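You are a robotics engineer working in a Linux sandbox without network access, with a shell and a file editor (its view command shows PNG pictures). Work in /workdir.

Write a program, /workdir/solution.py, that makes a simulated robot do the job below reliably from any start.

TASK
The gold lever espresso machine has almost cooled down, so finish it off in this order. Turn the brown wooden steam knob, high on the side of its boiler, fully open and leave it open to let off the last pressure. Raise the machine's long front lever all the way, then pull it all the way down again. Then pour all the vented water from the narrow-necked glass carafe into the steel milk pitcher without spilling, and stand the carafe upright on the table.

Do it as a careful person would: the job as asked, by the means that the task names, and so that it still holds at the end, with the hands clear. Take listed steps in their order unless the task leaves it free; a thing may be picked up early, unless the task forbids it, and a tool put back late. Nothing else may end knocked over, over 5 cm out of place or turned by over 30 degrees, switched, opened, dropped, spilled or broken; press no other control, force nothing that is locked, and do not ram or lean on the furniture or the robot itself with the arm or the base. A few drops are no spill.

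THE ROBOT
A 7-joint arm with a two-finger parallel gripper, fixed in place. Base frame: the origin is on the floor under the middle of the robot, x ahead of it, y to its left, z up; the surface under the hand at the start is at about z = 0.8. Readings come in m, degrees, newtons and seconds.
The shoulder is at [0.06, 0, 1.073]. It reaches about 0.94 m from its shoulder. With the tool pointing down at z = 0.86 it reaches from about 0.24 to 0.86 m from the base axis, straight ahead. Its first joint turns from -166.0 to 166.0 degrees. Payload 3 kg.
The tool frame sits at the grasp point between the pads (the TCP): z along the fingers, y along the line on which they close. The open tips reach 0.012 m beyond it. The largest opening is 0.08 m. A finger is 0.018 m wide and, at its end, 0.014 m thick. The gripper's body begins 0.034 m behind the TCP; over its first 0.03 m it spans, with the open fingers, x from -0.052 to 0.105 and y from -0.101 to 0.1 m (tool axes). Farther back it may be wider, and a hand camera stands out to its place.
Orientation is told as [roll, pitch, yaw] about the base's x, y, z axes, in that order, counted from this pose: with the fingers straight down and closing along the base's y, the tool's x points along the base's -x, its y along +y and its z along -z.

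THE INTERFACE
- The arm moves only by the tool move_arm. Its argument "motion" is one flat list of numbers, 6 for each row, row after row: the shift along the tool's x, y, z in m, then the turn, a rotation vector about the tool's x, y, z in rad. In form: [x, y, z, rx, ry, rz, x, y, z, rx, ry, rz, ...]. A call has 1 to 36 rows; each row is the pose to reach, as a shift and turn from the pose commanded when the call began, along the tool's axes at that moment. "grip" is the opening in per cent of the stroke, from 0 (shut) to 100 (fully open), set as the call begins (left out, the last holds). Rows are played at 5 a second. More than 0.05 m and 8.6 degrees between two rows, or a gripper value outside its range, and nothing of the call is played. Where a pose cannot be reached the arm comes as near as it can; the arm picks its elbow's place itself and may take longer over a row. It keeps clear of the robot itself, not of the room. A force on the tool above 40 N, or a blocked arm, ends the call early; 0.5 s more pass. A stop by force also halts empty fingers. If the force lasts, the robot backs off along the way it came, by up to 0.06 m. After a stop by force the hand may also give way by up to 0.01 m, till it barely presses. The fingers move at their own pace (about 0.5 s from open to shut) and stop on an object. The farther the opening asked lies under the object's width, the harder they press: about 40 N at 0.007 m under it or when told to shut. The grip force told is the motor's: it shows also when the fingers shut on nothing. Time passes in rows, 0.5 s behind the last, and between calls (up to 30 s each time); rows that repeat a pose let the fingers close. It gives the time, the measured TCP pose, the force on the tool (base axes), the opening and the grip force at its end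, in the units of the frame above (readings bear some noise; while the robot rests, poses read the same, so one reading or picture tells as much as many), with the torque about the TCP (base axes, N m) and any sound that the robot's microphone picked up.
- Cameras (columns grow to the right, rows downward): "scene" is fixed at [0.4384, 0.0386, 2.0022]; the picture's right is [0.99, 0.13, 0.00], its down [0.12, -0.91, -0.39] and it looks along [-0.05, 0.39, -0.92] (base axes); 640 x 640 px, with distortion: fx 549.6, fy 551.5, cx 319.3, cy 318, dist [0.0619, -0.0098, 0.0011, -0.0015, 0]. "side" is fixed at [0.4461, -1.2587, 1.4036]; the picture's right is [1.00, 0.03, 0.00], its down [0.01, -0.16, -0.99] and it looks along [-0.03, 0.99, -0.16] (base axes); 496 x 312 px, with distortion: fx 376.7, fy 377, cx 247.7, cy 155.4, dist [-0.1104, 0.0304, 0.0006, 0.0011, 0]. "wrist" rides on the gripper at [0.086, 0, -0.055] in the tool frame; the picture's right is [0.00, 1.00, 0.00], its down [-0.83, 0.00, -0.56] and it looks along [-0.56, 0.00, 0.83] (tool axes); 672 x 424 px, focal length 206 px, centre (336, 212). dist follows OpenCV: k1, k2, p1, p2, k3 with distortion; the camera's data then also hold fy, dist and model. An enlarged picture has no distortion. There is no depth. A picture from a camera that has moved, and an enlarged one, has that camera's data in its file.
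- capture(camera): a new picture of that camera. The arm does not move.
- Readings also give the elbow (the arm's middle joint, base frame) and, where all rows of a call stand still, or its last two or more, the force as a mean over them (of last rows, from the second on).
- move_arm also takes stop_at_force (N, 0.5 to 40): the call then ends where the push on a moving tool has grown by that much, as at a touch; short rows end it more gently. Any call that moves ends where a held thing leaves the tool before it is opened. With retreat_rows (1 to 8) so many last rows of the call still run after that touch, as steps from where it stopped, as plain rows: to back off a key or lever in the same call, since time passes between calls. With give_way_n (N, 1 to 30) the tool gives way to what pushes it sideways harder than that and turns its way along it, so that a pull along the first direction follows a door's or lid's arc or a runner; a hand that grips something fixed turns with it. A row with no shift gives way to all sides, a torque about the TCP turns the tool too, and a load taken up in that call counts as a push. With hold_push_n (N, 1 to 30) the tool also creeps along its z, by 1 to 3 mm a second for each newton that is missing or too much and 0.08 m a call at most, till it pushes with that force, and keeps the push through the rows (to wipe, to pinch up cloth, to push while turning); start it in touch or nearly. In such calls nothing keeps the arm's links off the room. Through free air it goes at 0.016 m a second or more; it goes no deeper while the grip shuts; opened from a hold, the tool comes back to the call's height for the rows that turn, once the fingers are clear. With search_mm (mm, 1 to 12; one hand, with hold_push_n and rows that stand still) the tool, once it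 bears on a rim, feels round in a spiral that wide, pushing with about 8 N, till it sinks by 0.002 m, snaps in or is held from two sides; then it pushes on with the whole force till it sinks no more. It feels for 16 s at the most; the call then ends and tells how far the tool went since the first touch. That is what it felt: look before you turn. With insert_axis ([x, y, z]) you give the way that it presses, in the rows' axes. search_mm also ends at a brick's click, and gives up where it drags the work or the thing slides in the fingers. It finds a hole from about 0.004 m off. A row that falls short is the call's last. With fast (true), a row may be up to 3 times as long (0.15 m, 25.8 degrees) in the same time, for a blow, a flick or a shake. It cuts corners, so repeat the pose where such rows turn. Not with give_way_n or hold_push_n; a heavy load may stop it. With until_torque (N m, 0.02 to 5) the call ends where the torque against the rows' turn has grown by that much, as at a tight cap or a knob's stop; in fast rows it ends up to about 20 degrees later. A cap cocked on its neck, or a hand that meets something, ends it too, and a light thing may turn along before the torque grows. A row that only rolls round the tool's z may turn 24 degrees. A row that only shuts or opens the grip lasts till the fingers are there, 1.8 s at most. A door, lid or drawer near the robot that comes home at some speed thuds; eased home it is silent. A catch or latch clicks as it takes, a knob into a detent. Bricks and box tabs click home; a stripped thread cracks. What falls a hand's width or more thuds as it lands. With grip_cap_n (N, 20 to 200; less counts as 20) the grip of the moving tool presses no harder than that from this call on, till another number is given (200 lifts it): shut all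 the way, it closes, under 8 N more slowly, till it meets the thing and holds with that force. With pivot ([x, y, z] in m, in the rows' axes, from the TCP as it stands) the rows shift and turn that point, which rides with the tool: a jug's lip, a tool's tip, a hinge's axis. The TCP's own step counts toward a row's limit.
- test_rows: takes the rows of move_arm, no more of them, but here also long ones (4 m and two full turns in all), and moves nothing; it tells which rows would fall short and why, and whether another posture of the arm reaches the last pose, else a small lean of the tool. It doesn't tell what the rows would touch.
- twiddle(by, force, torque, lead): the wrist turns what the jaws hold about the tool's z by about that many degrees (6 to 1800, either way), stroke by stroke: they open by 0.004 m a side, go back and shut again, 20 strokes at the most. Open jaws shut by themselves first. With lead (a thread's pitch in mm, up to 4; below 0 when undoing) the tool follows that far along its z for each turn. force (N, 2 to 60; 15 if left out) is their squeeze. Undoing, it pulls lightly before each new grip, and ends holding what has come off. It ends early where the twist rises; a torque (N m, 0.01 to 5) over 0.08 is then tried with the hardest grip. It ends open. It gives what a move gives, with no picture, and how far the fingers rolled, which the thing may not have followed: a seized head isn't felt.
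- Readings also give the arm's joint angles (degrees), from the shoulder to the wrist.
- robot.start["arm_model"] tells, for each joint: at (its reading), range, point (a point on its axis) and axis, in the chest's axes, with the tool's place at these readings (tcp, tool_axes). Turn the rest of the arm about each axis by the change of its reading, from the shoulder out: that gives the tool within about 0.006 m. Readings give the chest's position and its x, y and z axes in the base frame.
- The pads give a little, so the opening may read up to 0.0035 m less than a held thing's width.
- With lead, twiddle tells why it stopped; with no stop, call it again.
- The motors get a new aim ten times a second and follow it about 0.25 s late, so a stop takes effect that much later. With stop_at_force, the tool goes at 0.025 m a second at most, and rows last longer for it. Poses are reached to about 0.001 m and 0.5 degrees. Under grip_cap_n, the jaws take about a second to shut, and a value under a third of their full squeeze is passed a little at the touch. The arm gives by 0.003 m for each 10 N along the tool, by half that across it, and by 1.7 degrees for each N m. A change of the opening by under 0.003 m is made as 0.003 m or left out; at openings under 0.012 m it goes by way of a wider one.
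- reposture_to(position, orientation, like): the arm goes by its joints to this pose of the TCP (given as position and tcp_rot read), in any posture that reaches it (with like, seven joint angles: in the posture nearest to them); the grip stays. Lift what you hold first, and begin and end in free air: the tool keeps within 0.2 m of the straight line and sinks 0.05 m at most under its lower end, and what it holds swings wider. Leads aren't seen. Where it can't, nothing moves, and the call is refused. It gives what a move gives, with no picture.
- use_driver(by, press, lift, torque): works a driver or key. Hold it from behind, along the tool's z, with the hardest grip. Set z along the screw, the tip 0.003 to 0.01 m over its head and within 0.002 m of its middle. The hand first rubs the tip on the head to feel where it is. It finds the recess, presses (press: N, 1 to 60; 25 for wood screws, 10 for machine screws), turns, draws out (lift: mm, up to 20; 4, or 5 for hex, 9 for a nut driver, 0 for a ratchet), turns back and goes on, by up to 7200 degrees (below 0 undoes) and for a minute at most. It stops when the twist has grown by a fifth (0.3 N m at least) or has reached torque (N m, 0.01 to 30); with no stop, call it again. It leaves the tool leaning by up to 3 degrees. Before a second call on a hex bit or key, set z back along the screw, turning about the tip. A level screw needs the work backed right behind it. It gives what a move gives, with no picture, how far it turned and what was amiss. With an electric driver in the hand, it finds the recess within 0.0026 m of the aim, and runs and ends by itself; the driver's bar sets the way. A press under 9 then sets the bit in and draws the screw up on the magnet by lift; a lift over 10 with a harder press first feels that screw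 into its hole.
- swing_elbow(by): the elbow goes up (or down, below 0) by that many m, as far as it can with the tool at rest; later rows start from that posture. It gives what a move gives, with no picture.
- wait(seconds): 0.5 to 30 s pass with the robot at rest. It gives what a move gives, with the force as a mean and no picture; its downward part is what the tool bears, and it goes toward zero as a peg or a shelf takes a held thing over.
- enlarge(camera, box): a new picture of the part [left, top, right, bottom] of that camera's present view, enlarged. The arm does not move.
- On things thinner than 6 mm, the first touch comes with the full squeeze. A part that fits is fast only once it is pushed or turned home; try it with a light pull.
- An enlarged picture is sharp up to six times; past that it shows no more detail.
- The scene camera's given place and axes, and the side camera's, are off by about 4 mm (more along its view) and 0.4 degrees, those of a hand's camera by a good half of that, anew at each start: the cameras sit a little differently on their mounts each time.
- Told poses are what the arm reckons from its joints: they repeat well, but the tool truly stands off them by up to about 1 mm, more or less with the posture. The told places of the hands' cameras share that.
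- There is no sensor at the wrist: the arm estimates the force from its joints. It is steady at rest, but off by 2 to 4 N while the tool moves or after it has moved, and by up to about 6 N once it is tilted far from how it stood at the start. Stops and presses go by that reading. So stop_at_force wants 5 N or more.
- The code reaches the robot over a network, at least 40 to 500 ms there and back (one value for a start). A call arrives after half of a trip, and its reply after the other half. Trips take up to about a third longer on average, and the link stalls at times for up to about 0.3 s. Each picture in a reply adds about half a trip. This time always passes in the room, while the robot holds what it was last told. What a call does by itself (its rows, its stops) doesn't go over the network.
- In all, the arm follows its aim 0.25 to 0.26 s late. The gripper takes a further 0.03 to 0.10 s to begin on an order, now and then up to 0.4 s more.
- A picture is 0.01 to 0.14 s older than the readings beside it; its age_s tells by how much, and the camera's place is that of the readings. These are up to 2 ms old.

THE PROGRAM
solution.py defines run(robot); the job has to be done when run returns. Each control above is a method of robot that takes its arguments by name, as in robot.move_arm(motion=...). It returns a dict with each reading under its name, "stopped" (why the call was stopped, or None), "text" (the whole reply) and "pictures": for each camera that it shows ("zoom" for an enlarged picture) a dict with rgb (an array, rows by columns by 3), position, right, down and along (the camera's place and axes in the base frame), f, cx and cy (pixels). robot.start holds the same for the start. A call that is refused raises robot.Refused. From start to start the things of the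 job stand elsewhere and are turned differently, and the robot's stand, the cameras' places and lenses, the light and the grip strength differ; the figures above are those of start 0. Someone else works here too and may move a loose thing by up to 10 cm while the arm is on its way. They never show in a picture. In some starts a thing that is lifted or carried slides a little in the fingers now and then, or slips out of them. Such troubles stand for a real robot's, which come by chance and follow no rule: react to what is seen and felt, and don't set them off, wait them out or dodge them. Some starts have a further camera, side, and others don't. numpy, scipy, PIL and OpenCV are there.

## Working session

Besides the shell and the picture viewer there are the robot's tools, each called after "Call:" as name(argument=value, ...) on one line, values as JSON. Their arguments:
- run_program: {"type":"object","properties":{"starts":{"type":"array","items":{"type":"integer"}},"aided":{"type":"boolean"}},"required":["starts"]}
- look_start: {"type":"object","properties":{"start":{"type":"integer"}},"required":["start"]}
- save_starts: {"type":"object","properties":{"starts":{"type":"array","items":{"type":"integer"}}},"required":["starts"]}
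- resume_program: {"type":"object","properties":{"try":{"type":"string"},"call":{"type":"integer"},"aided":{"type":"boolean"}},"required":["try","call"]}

Start 0 reads:
time_s: 0.0
position: [0.2015, 0.2685, 1.4672]
tcp_rot: [0.0, 0.0, 0.0]
ft_force: [0.0, 0.0, 0.0]
moment: [0.0, 0.0, 0.0]
width: 0.0799
finger_force: 0.2
joint angles: [47.1, -25.6, 8.2, 81.7, 4.2, 123.6, 56.8]
elbow: [0.009, -0.0381, 1.3931]
chest position: [0.0002, 0.0, 1.0731]
chest axes: [[1.0, 0.0, 0.0], [0.0, 1.0, 0.0], [0.0, 0.0, 1.0]]
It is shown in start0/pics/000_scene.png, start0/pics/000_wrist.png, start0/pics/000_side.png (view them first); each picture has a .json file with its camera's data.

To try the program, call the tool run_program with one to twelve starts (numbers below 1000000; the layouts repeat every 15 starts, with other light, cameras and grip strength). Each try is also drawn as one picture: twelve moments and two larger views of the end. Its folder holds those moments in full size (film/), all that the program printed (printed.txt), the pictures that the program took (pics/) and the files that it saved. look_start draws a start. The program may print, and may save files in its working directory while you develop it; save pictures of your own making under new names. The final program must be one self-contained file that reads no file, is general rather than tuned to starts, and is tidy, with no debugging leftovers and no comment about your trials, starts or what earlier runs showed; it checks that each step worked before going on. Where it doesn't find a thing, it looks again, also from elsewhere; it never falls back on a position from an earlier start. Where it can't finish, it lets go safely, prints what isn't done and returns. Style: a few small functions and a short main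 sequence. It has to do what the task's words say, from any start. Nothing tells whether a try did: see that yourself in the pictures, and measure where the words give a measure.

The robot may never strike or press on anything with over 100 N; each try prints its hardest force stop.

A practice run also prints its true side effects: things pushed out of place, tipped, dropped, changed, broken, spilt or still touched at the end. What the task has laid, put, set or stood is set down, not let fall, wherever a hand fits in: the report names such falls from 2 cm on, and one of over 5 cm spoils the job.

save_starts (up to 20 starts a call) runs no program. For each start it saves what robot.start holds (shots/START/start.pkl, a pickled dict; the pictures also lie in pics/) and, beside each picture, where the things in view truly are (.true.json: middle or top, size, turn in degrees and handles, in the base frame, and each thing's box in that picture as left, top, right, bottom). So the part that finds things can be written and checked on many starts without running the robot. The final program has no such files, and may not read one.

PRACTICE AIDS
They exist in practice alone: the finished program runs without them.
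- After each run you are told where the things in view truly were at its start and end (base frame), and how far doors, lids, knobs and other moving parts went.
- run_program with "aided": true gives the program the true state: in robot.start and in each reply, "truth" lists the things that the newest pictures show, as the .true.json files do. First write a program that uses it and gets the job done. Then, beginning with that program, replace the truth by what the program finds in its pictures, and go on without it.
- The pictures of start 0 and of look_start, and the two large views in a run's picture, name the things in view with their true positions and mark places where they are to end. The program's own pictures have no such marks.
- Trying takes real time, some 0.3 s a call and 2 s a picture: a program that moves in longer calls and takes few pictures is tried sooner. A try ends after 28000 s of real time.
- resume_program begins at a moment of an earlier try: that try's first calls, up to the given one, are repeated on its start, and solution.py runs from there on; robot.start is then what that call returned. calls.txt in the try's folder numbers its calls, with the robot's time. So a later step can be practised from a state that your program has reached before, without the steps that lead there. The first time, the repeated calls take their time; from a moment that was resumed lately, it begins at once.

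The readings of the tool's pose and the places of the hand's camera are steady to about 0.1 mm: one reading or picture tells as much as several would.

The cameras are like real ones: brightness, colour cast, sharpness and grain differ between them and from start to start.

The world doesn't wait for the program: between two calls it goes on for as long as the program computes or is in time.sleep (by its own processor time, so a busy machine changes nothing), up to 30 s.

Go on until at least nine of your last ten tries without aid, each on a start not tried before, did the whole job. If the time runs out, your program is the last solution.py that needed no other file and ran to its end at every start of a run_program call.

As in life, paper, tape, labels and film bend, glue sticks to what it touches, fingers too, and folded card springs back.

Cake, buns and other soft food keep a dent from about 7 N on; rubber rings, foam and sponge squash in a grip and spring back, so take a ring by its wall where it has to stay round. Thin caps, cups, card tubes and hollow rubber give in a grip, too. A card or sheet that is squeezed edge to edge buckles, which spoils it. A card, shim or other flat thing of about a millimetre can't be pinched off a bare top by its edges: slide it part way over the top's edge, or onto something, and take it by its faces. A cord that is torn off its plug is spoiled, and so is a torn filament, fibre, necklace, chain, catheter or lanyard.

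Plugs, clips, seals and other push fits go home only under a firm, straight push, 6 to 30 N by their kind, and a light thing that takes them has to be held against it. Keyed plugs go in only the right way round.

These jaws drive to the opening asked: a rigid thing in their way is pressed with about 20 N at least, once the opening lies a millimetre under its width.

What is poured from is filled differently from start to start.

```bash
cd /workdir; ls -laR . | head -50; cat start0/pics/*.json; nproc; free -g; python3 -c "import sys, numpy, scipy, cv2; print(sys.version, numpy.__version__, scipy.__version__, cv2.__version__)"; pip list 2>/dev/null
```

```text
.:
total 16
drwxr-xr-x  4 agent agent 4096 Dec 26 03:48 .
drwxr-xr-x 22 root  root  4096 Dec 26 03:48 ..
drwxr-xr-x  2 agent agent 4096 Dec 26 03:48 pics
drwxr-xr-x  3 agent agent 4096 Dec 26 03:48 start0

./pics:
total 8
drwxr-xr-x 2 agent agent 4096 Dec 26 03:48 .
drwxr-xr-x 4 agent agent 4096 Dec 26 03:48 ..

./start0:
total 12
drwxr-xr-x 3 agent agent 4096 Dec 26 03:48 .
drwxr-xr-x 4 agent agent 4096 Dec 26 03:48 ..
drwxr-xr-x 2 agent agent 4096 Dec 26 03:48 pics

./start0/pics:
total 1248
drwxr-xr-x 2 agent agent   4096 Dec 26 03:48 .
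drwxr-xr-x 3 agent agent   4096 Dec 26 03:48 ..
-rw-r--r-- 1 agent agent    274 Jan  1  1970 000_scene.json
-rw-r--r-- 1 agent agent 646728 Jan  1  1970 000_scene.png
-rw-r--r-- 1 agent agent    275 Jan  1  1970 000_side.json
-rw-r--r-- 1 agent agent 187177 Jan  1  1970 000_side.png
-rw-r--r-- 1 agent agent    197 Jan  1  1970 000_wrist.json
-rw-r--r-- 1 agent agent 420481 Jan  1  1970 000_wrist.png
{"position": [0.4384, 0.0386, 2.0022], "right": [0.9909, 0.1347, 0.0], "down": [0.124, -0.9122, -0.3906], "along": [-0.0526, 0.387, -0.9206], "f": 549.6, "cx": 319.3, "cy": 318.0, "fy": 551.5, "dist": [0.0619, -0.0098, 0.0011, -0.0015, 0], "model": "radial", "age_s": 0.017}{"position": [0.4461, -1.2587, 1.4036], "right": [0.9994, 0.0338, 0.0], "down": [0.0054, -0.1591, -0.9872], "along": [-0.0334, 0.9867, -0.1592], "f": 376.7, "cx": 247.7, "cy": 155.4, "fy": 377.0, "dist": [-0.1104, 0.0304, 0.0006, 0.0011, 0], "model": "radial", "age_s": 0.04}{"position": [0.1151, 0.2681, 1.5224], "right": [0.0005, 1.0, -0.0002], "down": [0.8265, -0.0003, 0.5629], "along": [0.5629, -0.0006, -0.8265], "f": 206.1, "cx": 336.0, "cy": 212.0, "age_s": 0.035}2
               total        used        free      shared  buff/cache   available
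Mem:               3           0           3           0           0           3
Swap:              0           0           0
3.13.15 (main, Aug  5 2026, 12:25:43) [GCC 15.3.0] 2.3.5 1.16.1 4.12.0
```

View /workdir/start0/pics/000_scene.png

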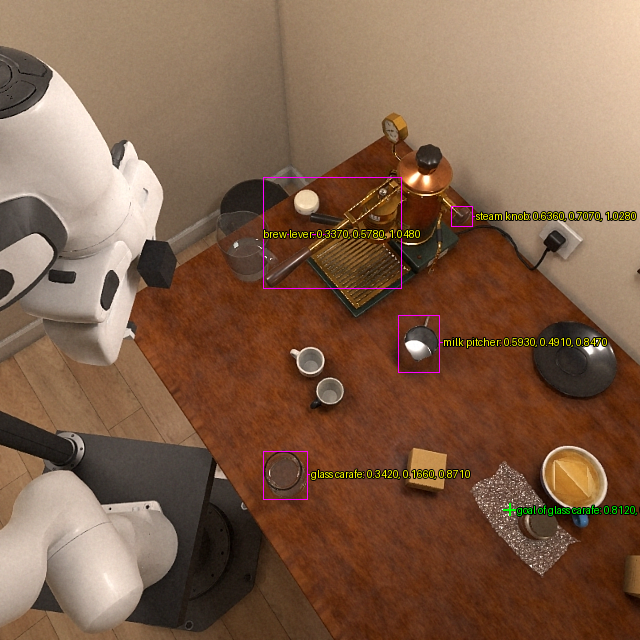

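View /workdir/start0/pics/000_wrist.png

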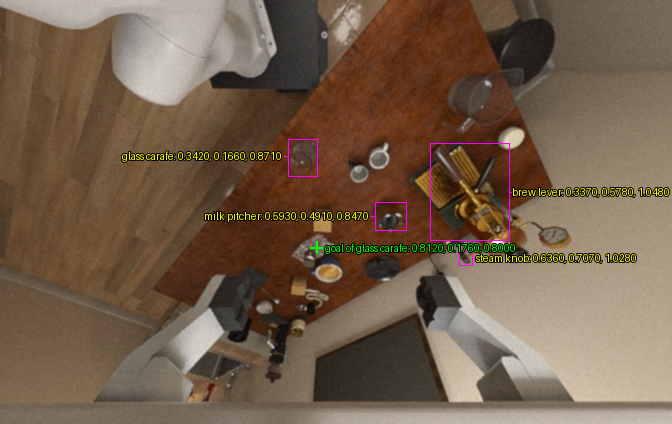

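View /workdir/start0/pics/000_side.png

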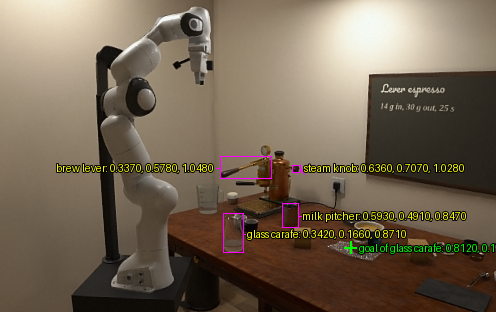

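Call:
save_starts(starts=[0,1,2,3,4,5,6,7,8,9,10,11,12,13,14])

```text
shots/0: start.pkl, pics/000_scene.true.json, pics/000_wrist.true.json, pics/000_side.true.json
shots/1: start.pkl, pics/000_scene.true.json, pics/000_wrist.true.json, pics/000_side.true.json
shots/2: start.pkl, pics/000_scene.true.json, pics/000_wrist.true.json, pics/000_side.true.json
shots/3: start.pkl, pics/000_scene.true.json, pics/000_wrist.true.json, pics/000_side.true.json
shots/4: start.pkl, pics/000_scene.true.json, pics/000_wrist.true.json, pics/000_side.true.json
shots/5: start.pkl, pics/000_scene.true.json, pics/000_wrist.true.json, pics/000_side.true.json
shots/6: start.pkl, pics/000_scene.true.json, pics/000_wrist.true.json, pics/000_side.true.json
shots/7: start.pkl, pics/000_scene.true.json, pics/000_wrist.true.json, pics/000_side.true.json
shots/8: start.pkl, pics/000_scene.true.json, pics/000_wrist.true.json, pics/000_side.true.json
shots/9: start.pkl, pics/000_scene.true.json, pics/000_wrist.true.json, pics/000_side.true.json
shots/10: start.pkl, pics/000_scene.true.json, pics/000_wrist.true.json, pics/000_side.true.json
shots/11: start.pkl, pics/000_scene.true.json, pics/000_wrist.true.json, pics/000_side.true.json
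shots/12: start.pkl, pics/000_scene.true.json, pics/000_wrist.true.json, pics/000_side.true.json
shots/13: start.pkl, pics/000_scene.true.json, pics/000_wrist.true.json, pics/000_side.true.json
shots/14: start.pkl, pics/000_scene.true.json, pics/000_wrist.true.json, pics/000_side.true.json
```

```bash
cd /workdir; ls -la shots/0 shots/0/pics; cat shots/0/pics/000_scene.true.json; echo; cat shots/0/pics/000_wrist.true.json; echo; python3 -c "
import pickle
d=pickle.load(open('shots/0/start.pkl','rb'))
for k,v in d.items():
    if k=='pictures':
        for c,p in v.items():
            print(c,{a:(b if a!='rgb' else b.shape) for a,b in p.items()})
    else: print(k,repr(v))
"
```

```text
shots/0:
total 2504
drwxr-xr-x  3 agent agent    4096 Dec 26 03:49 .
drwxr-xr-x 17 agent agent    4096 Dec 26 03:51 ..
drwxr-xr-x  2 agent agent    4096 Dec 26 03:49 pics
-rw-r--r--  1 agent agent 2551086 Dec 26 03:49 start.pkl

shots/0/pics:
total 1316
drwxr-xr-x 2 agent agent   4096 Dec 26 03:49 .
drwxr-xr-x 3 agent agent   4096 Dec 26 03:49 ..
-rw-r--r-- 1 agent agent    274 Jan  1  1970 000_scene.json
-rw-r--r-- 1 agent agent 679776 Jan  1  1970 000_scene.png
-rw-r--r-- 1 agent agent    940 Jan  1  1970 000_scene.true.json
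-rw-r--r-- 1 agent agent    275 Jan  1  1970 000_side.json
-rw-r--r-- 1 agent agent 189312 Jan  1  1970 000_side.png
-rw-r--r-- 1 agent agent    940 Jan  1  1970 000_side.true.json
-rw-r--r-- 1 agent agent    197 Jan  1  1970 000_wrist.json
-rw-r--r-- 1 agent agent 441076 Jan  1  1970 000_wrist.png
-rw-r--r-- 1 agent agent    940 Jan  1  1970 000_wrist.true.json
{"time_s": 0.0, "things": [{"name": "steam knob", "centre": [0.636, 0.707, 1.028], "handles": [[0.637, 0.706, 1.028]], "moves": "turns", "axis": [0.71, -0.71, 0.0], "pivot": [0.622, 0.721, 1.028], "now": 0.0, "shut_open": [0.0, 120.0], "box": [451, 206, 472, 226]}, {"name": "brew lever", "centre": [0.337, 0.578, 1.048], "handles": [[0.295, 0.535, 1.04]], "moves": "turns", "axis": [-0.71, 0.71, 0.0], "pivot": [0.487, 0.728, 1.078], "now": -0.0, "shut_open": [0.0, 62.0], "box": [263, 177, 401, 288]}, {"name": "glass carafe", "centre": [0.342, 0.166, 0.871], "size": [0.083, 0.083, 0.141], "yaw": -41.0, "tilt": 0, "foot_top_z": [0.8, 0.941], "box": [263, 451, 307, 499]}, {"name": "milk pitcher", "centre": [0.593, 0.491, 0.847], "size": [0.113, 0.077, 0.095], "yaw": -101.0, "tilt": 0, "foot_top_z": [0.8, 0.895], "box": [398, 315, 439, 372]}, {"name": "wooden table", "top": [0.812, 0.176, 0.8], "size": [1.76, 0.838], "yaw": -45.0}]}
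{"time_s": 0.0, "things": [{"name": "steam knob", "centre": [0.636, 0.707, 1.028], "handles": [[0.637, 0.706, 1.028]], "moves": "turns", "axis": [0.71, -0.71, 0.0], "pivot": [0.622, 0.721, 1.028], "now": 0.0, "shut_open": [0.0, 120.0], "box": [459, 251, 472, 265]}, {"name": "brew lever", "centre": [0.337, 0.578, 1.048], "handles": [[0.295, 0.535, 1.04]], "moves": "turns", "axis": [-0.71, 0.71, 0.0], "pivot": [0.487, 0.728, 1.078], "now": -0.0, "shut_open": [0.0, 62.0], "box": [430, 143, 509, 240]}, {"name": "glass carafe", "centre": [0.342, 0.166, 0.871], "size": [0.083, 0.083, 0.141], "yaw": -41.0, "tilt": 0, "foot_top_z": [0.8, 0.941], "box": [288, 139, 317, 176]}, {"name": "milk pitcher", "centre": [0.593, 0.491, 0.847], "size": [0.113, 0.077, 0.095], "yaw": -101.0, "tilt": 0, "foot_top_z": [0.8, 0.895], "box": [375, 202, 406, 230]}, {"name": "wooden table", "top": [0.812, 0.176, 0.8], "size": [1.76, 0.838], "yaw": -45.0}]}
stopped None
text 'time_s: 0.0\nposition: [0.2015, 0.2685, 1.4672]\ntcp_rot: [0.0, 0.0, 0.0]\nft_force: [0.0, 0.0, 0.0]\nmoment: [0.0, 0.0, 0.0]\nwidth: 0.0799\nfinger_force: 0.2\njoint angles: [47.1, -25.6, 8.2, 81.7, 4.2, 123.6, 56.8]\nelbow: [0.009, -0.0381, 1.3931]\nchest position: [0.0002, 0.0, 1.0731]\nchest axes: [[1.0, 0.0, 0.0], [0.0, 1.0, 0.0], [0.0, 0.0, 1.0]]'
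time_s 0.0
position [0.2015, 0.2685, 1.4672]
tcp_rot [0.0, 0.0, 0.0]
ft_force [0.0, 0.0, 0.0]
moment [0.0, 0.0, 0.0]
width 0.0799
finger_force 0.2
joint angles [47.1, -25.6, 8.2, 81.7, 4.2, 123.6, 56.8]
elbow [0.009, -0.0381, 1.3931]
chest position [0.0002, 0.0, 1.0731]
chest axes [[1.0, 0.0, 0.0], [0.0, 1.0, 0.0], [0.0, 0.0, 1.0]]
scene {'position': array([0.4384, 0.0386, 2.0022]), 'right': array([0.9909, 0.1347, 0.    ]), 'down': array([ 0.124 , -0.9122, -0.3906]), 'along': array([-0.0526,  0.387 , -0.9206]), 'f': 549.6, 'cx': 319.3, 'cy': 318.0, 'fy': 551.5, 'dist': array([ 0.0619, -0.0098,  0.0011, -0.0015,  0.    ]), 'model': 'radial', 'age_s': 0.017, 'rgb': (640, 640, 3)}
wrist {'position': array([0.1151, 0.2681, 1.5224]), 'right': array([ 5.e-04,  1.e+00, -2.e-04]), 'down': array([ 8.265e-01, -3.000e-04,  5.629e-01]), 'along': array([ 5.629e-01, -6.000e-04, -8.265e-01]), 'f': 206.1, 'cx': 336.0, 'cy': 212.0, 'age_s': 0.035, 'rgb': (424, 672, 3)}
side {'position': array([ 0.4461, -1.2587,  1.4036]), 'right': array([0.9994, 0.0338, 0.    ]), 'down': array([ 0.0054, -0.1591, -0.9872]), 'along': array([-0.0334,  0.9867, -0.1592]), 'f': 376.7, 'cx': 247.7, 'cy': 155.4, 'fy': 377.0, 'dist': array([-0.1104,  0.0304,  0.0006,  0.0011,  0.    ]), 'model': 'radial', 'age_s': 0.04, 'rgb': (312, 496, 3)}
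arm_model {'at': [47.12, -25.61, 8.19, 81.72, 4.25, 123.6, 56.83], 'range': [[-164.0, 164.0], [-99.0, 99.0], [-164.0, 164.0], [6.0, 174.0], [-164.0, 164.0], [-33.0, 179.0], [-209.0, 119.0]], 'point': [[0.06, 0.0, 0.0], [0.06, 0.0, 0.0], [-0.0329, -0.1001, 0.285], [0.0085, -0.0381, 0.3203], [0.1534, 0.1949, 0.6012], [0.1534, 0.1949, 0.6012], [0.2015, 0.2686, 0.4942]], 'axis': [[0.0, 0.0, 1.0], [-0.7328, 0.6805, 0.0], [-0.2941, -0.3167, 0.9018], [-0.8127, 0.5794, -0.0616], [0.4553, 0.6976, 0.5533], [-0.8374, 0.5465, 0.0001], [-0.0002, 0.0, -1.0]], 'slides': [False, False, False, False, False, False, False], 'tcp': [0.2015, 0.2686, 0.3942], 'tool_axes': [[-1.0, -0.0007, 0.0002], [-0.0007, 1.0, 0.0], [-0.0002, 0.0, -1.0]]}
```

```bash
cd /workdir; mkdir -p dev; cat > dev/summ.py <<'E'
import pickle, json, numpy as np
from PIL import Image
np.set_printoptions(precision=3, suppress=True)
for s in range(15):
    d=pickle.load(open(f'shots/{s}/start.pkl','rb'))
    print('==',s,d['position'],d['tcp_rot'],d['joint angles'],d['chest position'], list(d['pictures']), d['pictures']['scene']['position'], d['pictures']['scene']['f'], d['pictures']['scene']['rgb'].shape, d['pictures']['wrist']['f'], d['pictures']['wrist']['rgb'].shape)
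    seen={}
    for c in d['pictures']:
        for t in json.load(open(f'shots/{s}/pics/000_{c}.true.json'))['things']:
            seen.setdefault(t['name'],t)
    for t in seen.values():
        print('   ',{k:v for k,v in t.items() if k not in('box','moves')})
for cam,n in (('scene',3),('wrist',3),('side',3)):
    ims=[Image.open(f'shots/{s}/pics/000_{cam}.png') for s in range(15)]
    w=max(i.width for i in ims);h=max(i.height for i in ims)
    for part in range(0,15,6):
        sub=ims[part:part+6]
        M=Image.new('RGB',(w*3,h*2))
        for i,im in enumerate(sub): M.paste(im,((i%3)*w,(i//3)*h))
        M.save(f'dev/m_{cam}_{part}.png')
E
python3 dev/summ.py
```

```text
== 0 [0.2015, 0.2685, 1.4672] [0.0, 0.0, 0.0] [47.1, -25.6, 8.2, 81.7, 4.2, 123.6, 56.8] [0.0002, 0.0, 1.0731] ['scene', 'wrist', 'side'] [0.438 0.039 2.002] 549.6 (640, 640, 3) 206.1 (424, 672, 3)
    {'name': 'steam knob', 'centre': [0.636, 0.707, 1.028], 'handles': [[0.637, 0.706, 1.028]], 'axis': [0.71, -0.71, 0.0], 'pivot': [0.622, 0.721, 1.028], 'now': 0.0, 'shut_open': [0.0, 120.0]}
    {'name': 'brew lever', 'centre': [0.337, 0.578, 1.048], 'handles': [[0.295, 0.535, 1.04]], 'axis': [-0.71, 0.71, 0.0], 'pivot': [0.487, 0.728, 1.078], 'now': -0.0, 'shut_open': [0.0, 62.0]}
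    {'name': 'glass carafe', 'centre': [0.342, 0.166, 0.871], 'size': [0.083, 0.083, 0.141], 'yaw': -41.0, 'tilt': 0, 'foot_top_z': [0.8, 0.941]}
    {'name': 'milk pitcher', 'centre': [0.593, 0.491, 0.847], 'size': [0.113, 0.077, 0.095], 'yaw': -101.0, 'tilt': 0, 'foot_top_z': [0.8, 0.895]}
    {'name': 'wooden table', 'top': [0.812, 0.176, 0.8], 'size': [1.76, 0.838], 'yaw': -45.0}
== 1 [-0.0028, 0.3362, 1.4584] [-0.1, -0.1, 0.1] [109.7, -20.6, -5.7, 79.6, -2.4, 121.0, 103.1] [0.0, -0.0001, 1.0729] ['scene', 'wrist', 'side'] [0.352 0.112 2.075] 365.9 (640, 640, 3) 206.1 (424, 672, 3)
    {'name': 'steam knob', 'centre': [0.636, 0.707, 1.028], 'handles': [[0.637, 0.706, 1.028]], 'axis': [0.71, -0.71, 0.0], 'pivot': [0.622, 0.721, 1.028], 'now': 0.0, 'shut_open': [0.0, 120.0]}
    {'name': 'brew lever', 'centre': [0.337, 0.578, 1.048], 'handles': [[0.295, 0.535, 1.04]], 'axis': [-0.71, 0.71, 0.0], 'pivot': [0.487, 0.728, 1.078], 'now': -0.0, 'shut_open': [0.0, 62.0]}
    {'name': 'glass carafe', 'centre': [0.348, 0.091, 0.871], 'size': [0.083, 0.083, 0.141], 'yaw': 16.0, 'tilt': 0, 'foot_top_z': [0.8, 0.941]}
    {'name': 'milk pitcher', 'centre': [0.587, 0.491, 0.847], 'size': [0.113, 0.077, 0.095], 'yaw': -56.0, 'tilt': 0, 'foot_top_z': [0.8, 0.895]}
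    {'name': 'wooden table', 'top': [0.812, 0.176, 0.8], 'size': [1.76, 0.838], 'yaw': -45.0}
== 2 [0.1861, 0.2797, 1.462] [0.0, 0.0, 0.0] [48.5, -26.1, 9.4, 83.1, 4.9, 122.6, 59.6] [0.0001, -0.0001, 1.0731] ['scene', 'wrist', 'side'] [0.539 0.011 2.021] 588.6 (640, 640, 3) 206.1 (424, 672, 3)
    {'name': 'steam knob', 'centre': [0.636, 0.707, 1.028], 'handles': [[0.637, 0.706, 1.028]], 'axis': [0.71, -0.71, 0.0], 'pivot': [0.622, 0.721, 1.028], 'now': 0.0, 'shut_open': [0.0, 120.0]}
    {'name': 'brew lever', 'centre': [0.337, 0.578, 1.048], 'handles': [[0.295, 0.535, 1.04]], 'axis': [-0.71, 0.71, 0.0], 'pivot': [0.487, 0.728, 1.078], 'now': -0.0, 'shut_open': [0.0, 62.0]}
    {'name': 'glass carafe', 'centre': [0.351, 0.096, 0.871], 'size': [0.083, 0.083, 0.141], 'yaw': -45.0, 'tilt': 0, 'foot_top_z': [0.8, 0.941]}
    {'name': 'milk pitcher', 'centre': [0.546, 0.45, 0.847], 'size': [0.113, 0.077, 0.095], 'yaw': -23.0, 'tilt': 0, 'foot_top_z': [0.8, 0.895]}
    {'name': 'wooden table', 'top': [0.812, 0.176, 0.8], 'size': [1.76, 0.838], 'yaw': -45.0}
== 3 [0.1093, 0.3958, 1.3733] [-0.1, 0.0, 0.0] [73.7, -21.3, 6.5, 95.4, 2.4, 105.8, 80.4] [0.0001, 0.0002, 1.0728] ['scene', 'wrist', 'side'] [0.465 0.513 2.062] 488.8 (640, 640, 3) 206.1 (424, 672, 3)
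    {'name': 'steam knob', 'centre': [0.672, 0.672, 1.028], 'handles': [[0.673, 0.671, 1.028]], 'axis': [0.71, -0.71, 0.0], 'pivot': [0.658, 0.686, 1.028], 'now': 0.0, 'shut_open': [0.0, 120.0]}
    {'name': 'brew lever', 'centre': [0.373, 0.542, 1.048], 'handles': [[0.33, 0.5, 1.04]], 'axis': [-0.71, 0.71, 0.0], 'pivot': [0.523, 0.692, 1.078], 'now': -0.0, 'shut_open': [0.0, 62.0]}
    {'name': 'glass carafe', 'centre': [0.373, 0.1, 0.871], 'size': [0.083, 0.083, 0.141], 'yaw': 10.0, 'tilt': 0, 'foot_top_z': [0.8, 0.941]}
    {'name': 'milk pitcher', 'centre': [0.688, 0.356, 0.847], 'size': [0.113, 0.077, 0.095], 'yaw': 106.0, 'tilt': 0, 'foot_top_z': [0.8, 0.895]}
    {'name': 'wooden table', 'top': [0.848, 0.141, 0.8], 'size': [1.76, 0.838], 'yaw': -45.0}
== 4 [0.459, 0.0286, 1.4237] [0.0, -0.1, 0.1] [3.0, -15.6, 0.8, 81.7, 0.3, 113.9, 3.8] [0.0, 0.0001, 1.0731] ['scene', 'wrist', 'side'] [0.941 0.216 2.312] 846.7 (640, 640, 3) 206.1 (424, 672, 3)
    {'name': 'steam knob', 'centre': [0.95, 0.05, 1.028], 'handles': [[0.95, 0.049, 1.028]], 'axis': [0.0, -1.0, 0.0], 'pivot': [0.95, 0.07, 1.028], 'now': 0.0, 'shut_open': [0.0, 120.0]}
    {'name': 'brew lever', 'centre': [0.647, 0.17, 1.048], 'handles': [[0.587, 0.17, 1.04]], 'axis': [0.0, 1.0, 0.0], 'pivot': [0.859, 0.17, 1.078], 'now': -0.0, 'shut_open': [0.0, 62.0]}
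    {'name': 'glass carafe', 'centre': [0.431, -0.152, 0.871], 'size': [0.083, 0.083, 0.141], 'yaw': 87.0, 'tilt': 0, 'foot_top_z': [0.8, 0.941]}
    {'name': 'milk pitcher', 'centre': [0.602, 0.024, 0.847], 'size': [0.113, 0.077, 0.095], 'yaw': -168.0, 'tilt': 0, 'foot_top_z': [0.8, 0.895]}
    {'name': 'wooden table', 'top': [0.699, -0.45, 0.8], 'size': [1.76, 0.838], 'yaw': -90.0}
== 5 [0.0546, 0.4067, 1.3945] [0.0, 0.0, 0.1] [81.2, -18.0, 6.9, 89.0, 2.3, 108.9, 88.4] [-0.0002, 0.0001, 1.0731] ['scene', 'wrist', 'side'] [0.303 0.453 2.116] 549.3 (640, 640, 3) 206.1 (424, 672, 3)
    {'name': 'steam knob', 'centre': [0.707, 0.636, 1.028], 'handles': [[0.708, 0.635, 1.028]], 'axis': [0.71, -0.71, 0.0], 'pivot': [0.693, 0.651, 1.028], 'now': 0.0, 'shut_open': [0.0, 120.0]}
    {'name': 'brew lever', 'centre': [0.408, 0.507, 1.048], 'handles': [[0.365, 0.464, 1.04]], 'axis': [-0.71, 0.71, 0.0], 'pivot': [0.558, 0.657, 1.078], 'now': -0.0, 'shut_open': [0.0, 62.0]}
    {'name': 'glass carafe', 'centre': [0.464, 0.106, 0.871], 'size': [0.083, 0.083, 0.141], 'yaw': 104.0, 'tilt': 0, 'foot_top_z': [0.8, 0.941]}
    {'name': 'milk pitcher', 'centre': [0.719, 0.535, 0.847], 'size': [0.113, 0.077, 0.095], 'yaw': -164.0, 'tilt': 0, 'foot_top_z': [0.8, 0.895]}
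    {'name': 'wooden table', 'top': [0.883, 0.105, 0.8], 'size': [1.76, 0.838], 'yaw': -45.0}
== 6 [0.352, -0.1671, 1.4358] [0.0, 0.0, 0.0] [-15.0, -25.0, -8.8, 87.4, -4.2, 117.3, -24.9] [0.0, -0.0, 1.0729] ['scene', 'wrist', 'side'] [ 0.479 -0.418  2.017] 570.3 (640, 640, 3) 206.1 (424, 672, 3)
    {'name': 'steam knob', 'centre': [0.9, 0.0, 1.028], 'handles': [[0.9, -0.002, 1.028]], 'axis': [0.0, -1.0, 0.0], 'pivot': [0.9, 0.02, 1.028], 'now': 0.0, 'shut_open': [0.0, 120.0]}
    {'name': 'brew lever', 'centre': [0.597, 0.12, 1.048], 'handles': [[0.537, 0.12, 1.04]], 'axis': [0.0, 1.0, 0.0], 'pivot': [0.809, 0.12, 1.078], 'now': -0.0, 'shut_open': [0.0, 62.0]}
    {'name': 'glass carafe', 'centre': [0.362, -0.36, 0.871], 'size': [0.083, 0.083, 0.141], 'yaw': 26.0, 'tilt': 0, 'foot_top_z': [0.8, 0.941]}
    {'name': 'milk pitcher', 'centre': [0.601, -0.176, 0.847], 'size': [0.113, 0.077, 0.095], 'yaw': -93.0, 'tilt': 0, 'foot_top_z': [0.8, 0.895]}
    {'name': 'wooden table', 'top': [0.649, -0.5, 0.8], 'size': [1.76, 0.838], 'yaw': -90.0}
== 7 [0.1792, 0.2844, 1.4695] [0.0, 0.0, 0.0] [52.1, -24.5, 8.4, 80.3, 4.2, 123.9, 62.1] [0.0001, 0.0, 1.0731] ['scene', 'wrist', 'side'] [0.537 0.756 2.005] 582.2 (640, 640, 3) 206.1 (424, 672, 3)
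    {'name': 'steam knob', 'centre': [0.636, 0.707, 1.028], 'handles': [[0.637, 0.706, 1.028]], 'axis': [0.71, -0.71, 0.0], 'pivot': [0.622, 0.721, 1.028], 'now': 0.0, 'shut_open': [0.0, 120.0]}
    {'name': 'brew lever', 'centre': [0.337, 0.578, 1.048], 'handles': [[0.295, 0.535, 1.04]], 'axis': [-0.71, 0.71, 0.0], 'pivot': [0.487, 0.728, 1.078], 'now': -0.0, 'shut_open': [0.0, 62.0]}
    {'name': 'glass carafe', 'centre': [0.472, 0.266, 0.871], 'size': [0.083, 0.083, 0.141], 'yaw': -13.0, 'tilt': 0, 'foot_top_z': [0.8, 0.941]}
    {'name': 'milk pitcher', 'centre': [0.762, 0.434, 0.847], 'size': [0.113, 0.077, 0.095], 'yaw': 33.0, 'tilt': 0, 'foot_top_z': [0.8, 0.895]}
    {'name': 'wooden table', 'top': [0.812, 0.176, 0.8], 'size': [1.76, 0.838], 'yaw': -45.0}
== 8 [0.3209, -0.3263, 1.4064] [0.0, 0.0, 0.0] [-46.6, -14.6, -3.6, 83.7, -1.0, 110.8, -50.4] [0.0001, -0.0001, 1.0731] ['scene', 'wrist', 'side'] [ 0.504 -0.044  2.023] 772.3 (640, 640, 3) 206.1 (424, 672, 3)
    {'name': 'steam knob', 'centre': [0.742, -0.601, 1.028], 'handles': [[0.741, -0.602, 1.028]], 'axis': [-0.71, -0.71, 0.0], 'pivot': [0.757, -0.587, 1.028], 'now': 0.0, 'shut_open': [0.0, 120.0]}
    {'name': 'brew lever', 'centre': [0.613, -0.302, 1.048], 'handles': [[0.57, -0.259, 1.04]], 'axis': [0.71, 0.71, 0.0], 'pivot': [0.763, -0.452, 1.078], 'now': -0.0, 'shut_open': [0.0, 62.0]}
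    {'name': 'glass carafe', 'centre': [0.163, -0.315, 0.871], 'size': [0.083, 0.083, 0.141], 'yaw': -114.0, 'tilt': 0, 'foot_top_z': [0.8, 0.941]}
    {'name': 'milk pitcher', 'centre': [0.454, -0.609, 0.847], 'size': [0.113, 0.077, 0.095], 'yaw': -75.0, 'tilt': 0, 'foot_top_z': [0.8, 0.895]}
    {'name': 'wooden table', 'top': [0.211, -0.777, 0.8], 'size': [1.76, 0.838], 'yaw': -135.0}
== 9 [0.3367, 0.2314, 1.3993] [0.2, 0.1, 0.1] [29.9, -25.1, 6.3, 94.4, 3.1, 110.6, 36.6] [-0.0, -0.0001, 1.0728] ['scene', 'wrist', 'side'] [0.133 0.624 2.021] 696.2 (640, 640, 3) 206.1 (424, 672, 3)
    {'name': 'steam knob', 'centre': [0.636, 0.707, 1.028], 'handles': [[0.637, 0.706, 1.028]], 'axis': [0.71, -0.71, 0.0], 'pivot': [0.622, 0.721, 1.028], 'now': 0.0, 'shut_open': [0.0, 120.0]}
    {'name': 'brew lever', 'centre': [0.337, 0.578, 1.048], 'handles': [[0.295, 0.535, 1.04]], 'axis': [-0.71, 0.71, 0.0], 'pivot': [0.487, 0.728, 1.078], 'now': -0.0, 'shut_open': [0.0, 62.0]}
    {'name': 'glass carafe', 'centre': [0.174, 0.269, 0.871], 'size': [0.083, 0.083, 0.141], 'yaw': -98.0, 'tilt': 0, 'foot_top_z': [0.8, 0.941]}
    {'name': 'milk pitcher', 'centre': [0.586, 0.487, 0.847], 'size': [0.113, 0.077, 0.095], 'yaw': 131.0, 'tilt': 0, 'foot_top_z': [0.8, 0.895]}
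    {'name': 'wooden table', 'top': [0.812, 0.176, 0.8], 'size': [1.76, 0.838], 'yaw': -45.0}
== 10 [0.2844, -0.4199, 1.3719] [0.0, 0.0, 0.0] [-57.8, -7.6, -3.5, 82.1, -0.5, 105.4, -61.5] [-0.0, -0.0, 1.0728] ['scene', 'wrist', 'side'] [ 0.189 -0.401  2.111] 575.8 (640, 640, 3) 206.1 (424, 672, 3)
    {'name': 'steam knob', 'centre': [0.707, -0.636, 1.028], 'handles': [[0.706, -0.637, 1.028]], 'axis': [-0.71, -0.71, 0.0], 'pivot': [0.721, -0.622, 1.028], 'now': 0.0, 'shut_open': [0.0, 120.0]}
    {'name': 'brew lever', 'centre': [0.578, -0.337, 1.048], 'handles': [[0.535, -0.295, 1.04]], 'axis': [0.71, 0.71, 0.0], 'pivot': [0.728, -0.487, 1.078], 'now': -0.0, 'shut_open': [0.0, 62.0]}
    {'name': 'glass carafe', 'centre': [0.056, -0.424, 0.871], 'size': [0.083, 0.083, 0.141], 'yaw': 124.0, 'tilt': 0, 'foot_top_z': [0.8, 0.941]}
    {'name': 'milk pitcher', 'centre': [0.469, -0.725, 0.847], 'size': [0.113, 0.077, 0.095], 'yaw': -112.0, 'tilt': 0, 'foot_top_z': [0.8, 0.895]}
    {'name': 'wooden table', 'top': [0.176, -0.812, 0.8], 'size': [1.76, 0.838], 'yaw': -135.0}
== 11 [0.1289, 0.3101, 1.4752] [0.0, 0.0, 0.0] [71.0, -21.8, 3.8, 77.3, 1.7, 124.5, 75.5] [-0.0001, -0.0, 1.0729] ['scene', 'wrist', 'side'] [0.278 0.601 2.054] 554.3 (640, 640, 3) 206.1 (424, 672, 3)
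    {'name': 'steam knob', 'centre': [0.636, 0.707, 1.028], 'handles': [[0.637, 0.706, 1.028]], 'axis': [0.71, -0.71, 0.0], 'pivot': [0.622, 0.721, 1.028], 'now': 0.0, 'shut_open': [0.0, 120.0]}
    {'name': 'brew lever', 'centre': [0.337, 0.578, 1.048], 'handles': [[0.295, 0.535, 1.04]], 'axis': [-0.71, 0.71, 0.0], 'pivot': [0.487, 0.728, 1.078], 'now': -0.0, 'shut_open': [0.0, 62.0]}
    {'name': 'glass carafe', 'centre': [0.23, 0.361, 0.871], 'size': [0.083, 0.083, 0.141], 'yaw': 173.0, 'tilt': 0, 'foot_top_z': [0.8, 0.941]}
    {'name': 'milk pitcher', 'centre': [0.719, 0.454, 0.847], 'size': [0.113, 0.077, 0.095], 'yaw': 100.0, 'tilt': 0, 'foot_top_z': [0.8, 0.895]}
    {'name': 'wooden table', 'top': [0.812, 0.176, 0.8], 'size': [1.76, 0.838], 'yaw': -45.0}
== 12 [0.2357, 0.3594, 1.401] [0.0, 0.1, 0.0] [57.9, -18.3, 4.3, 88.2, 1.5, 110.1, 62.5] [0.0001, 0.0001, 1.0729] ['scene', 'wrist', 'side'] [0.304 0.488 2.019] 614.7 (640, 640, 3) 206.1 (424, 672, 3)
    {'name': 'steam knob', 'centre': [0.672, 0.672, 1.028], 'handles': [[0.673, 0.671, 1.028]], 'axis': [0.71, -0.71, 0.0], 'pivot': [0.658, 0.686, 1.028], 'now': 0.0, 'shut_open': [0.0, 120.0]}
    {'name': 'brew lever', 'centre': [0.373, 0.542, 1.048], 'handles': [[0.33, 0.5, 1.04]], 'axis': [-0.71, 0.71, 0.0], 'pivot': [0.523, 0.692, 1.078], 'now': -0.0, 'shut_open': [0.0, 62.0]}
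    {'name': 'glass carafe', 'centre': [0.581, 0.246, 0.871], 'size': [0.083, 0.083, 0.141], 'yaw': 129.0, 'tilt': 0, 'foot_top_z': [0.8, 0.941]}
    {'name': 'milk pitcher', 'centre': [0.726, 0.439, 0.847], 'size': [0.113, 0.077, 0.095], 'yaw': 26.0, 'tilt': 0, 'foot_top_z': [0.8, 0.895]}
    {'name': 'wooden table', 'top': [0.848, 0.141, 0.8], 'size': [1.76, 0.838], 'yaw': -45.0}
== 13 [0.4714, 0.1155, 1.3747] [0.0, 0.0, 0.0] [11.2, -16.2, 3.5, 90.6, 1.0, 105.6, 14.8] [-0.0001, 0.0001, 1.0731] ['scene', 'wrist', 'side'] [0.162 0.425 2.058] 503.7 (640, 640, 3) 206.1 (424, 672, 3)
    {'name': 'steam knob', 'centre': [0.672, 0.672, 1.028], 'handles': [[0.673, 0.671, 1.028]], 'axis': [0.71, -0.71, 0.0], 'pivot': [0.658, 0.686, 1.028], 'now': 0.0, 'shut_open': [0.0, 120.0]}
    {'name': 'brew lever', 'centre': [0.373, 0.542, 1.048], 'handles': [[0.33, 0.5, 1.04]], 'axis': [-0.71, 0.71, 0.0], 'pivot': [0.523, 0.692, 1.078], 'now': -0.0, 'shut_open': [0.0, 62.0]}
    {'name': 'glass carafe', 'centre': [0.361, 0.064, 0.871], 'size': [0.083, 0.083, 0.141], 'yaw': 143.0, 'tilt': 0, 'foot_top_z': [0.8, 0.941]}
    {'name': 'milk pitcher', 'centre': [0.55, 0.263, 0.847], 'size': [0.113, 0.077, 0.095], 'yaw': 68.0, 'tilt': 0, 'foot_top_z': [0.8, 0.895]}
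    {'name': 'wooden table', 'top': [0.848, 0.141, 0.8], 'size': [1.76, 0.838], 'yaw': -45.0}
== 14 [0.4713, 0.0281, 1.4122] [0.0, 0.0, 0.0] [0.2, -14.9, 2.8, 83.0, 0.8, 111.9, 3.2] [-0.0, -0.0, 1.073] ['scene', 'wrist', 'side'] [0.353 0.431 2.012] 443.2 (640, 640, 3) 206.1 (424, 672, 3)
    {'name': 'steam knob', 'centre': [0.672, 0.672, 1.028], 'handles': [[0.673, 0.671, 1.028]], 'axis': [0.71, -0.71, 0.0], 'pivot': [0.658, 0.686, 1.028], 'now': 0.0, 'shut_open': [0.0, 120.0]}
    {'name': 'brew lever', 'centre': [0.373, 0.542, 1.048], 'handles': [[0.33, 0.5, 1.04]], 'axis': [-0.71, 0.71, 0.0], 'pivot': [0.523, 0.692, 1.078], 'now': -0.0, 'shut_open': [0.0, 62.0]}
    {'name': 'glass carafe', 'centre': [0.491, 0.193, 0.871], 'size': [0.083, 0.083, 0.141], 'yaw': 91.0, 'tilt': 0, 'foot_top_z': [0.8, 0.941]}
    {'name': 'milk pitcher', 'centre': [0.652, 0.537, 0.847], 'size': [0.113, 0.077, 0.095], 'yaw': 150.0, 'tilt': 0, 'foot_top_z': [0.8, 0.895]}
    {'name': 'wooden table', 'top': [0.848, 0.141, 0.8], 'size': [1.76, 0.838], 'yaw': -45.0}
```

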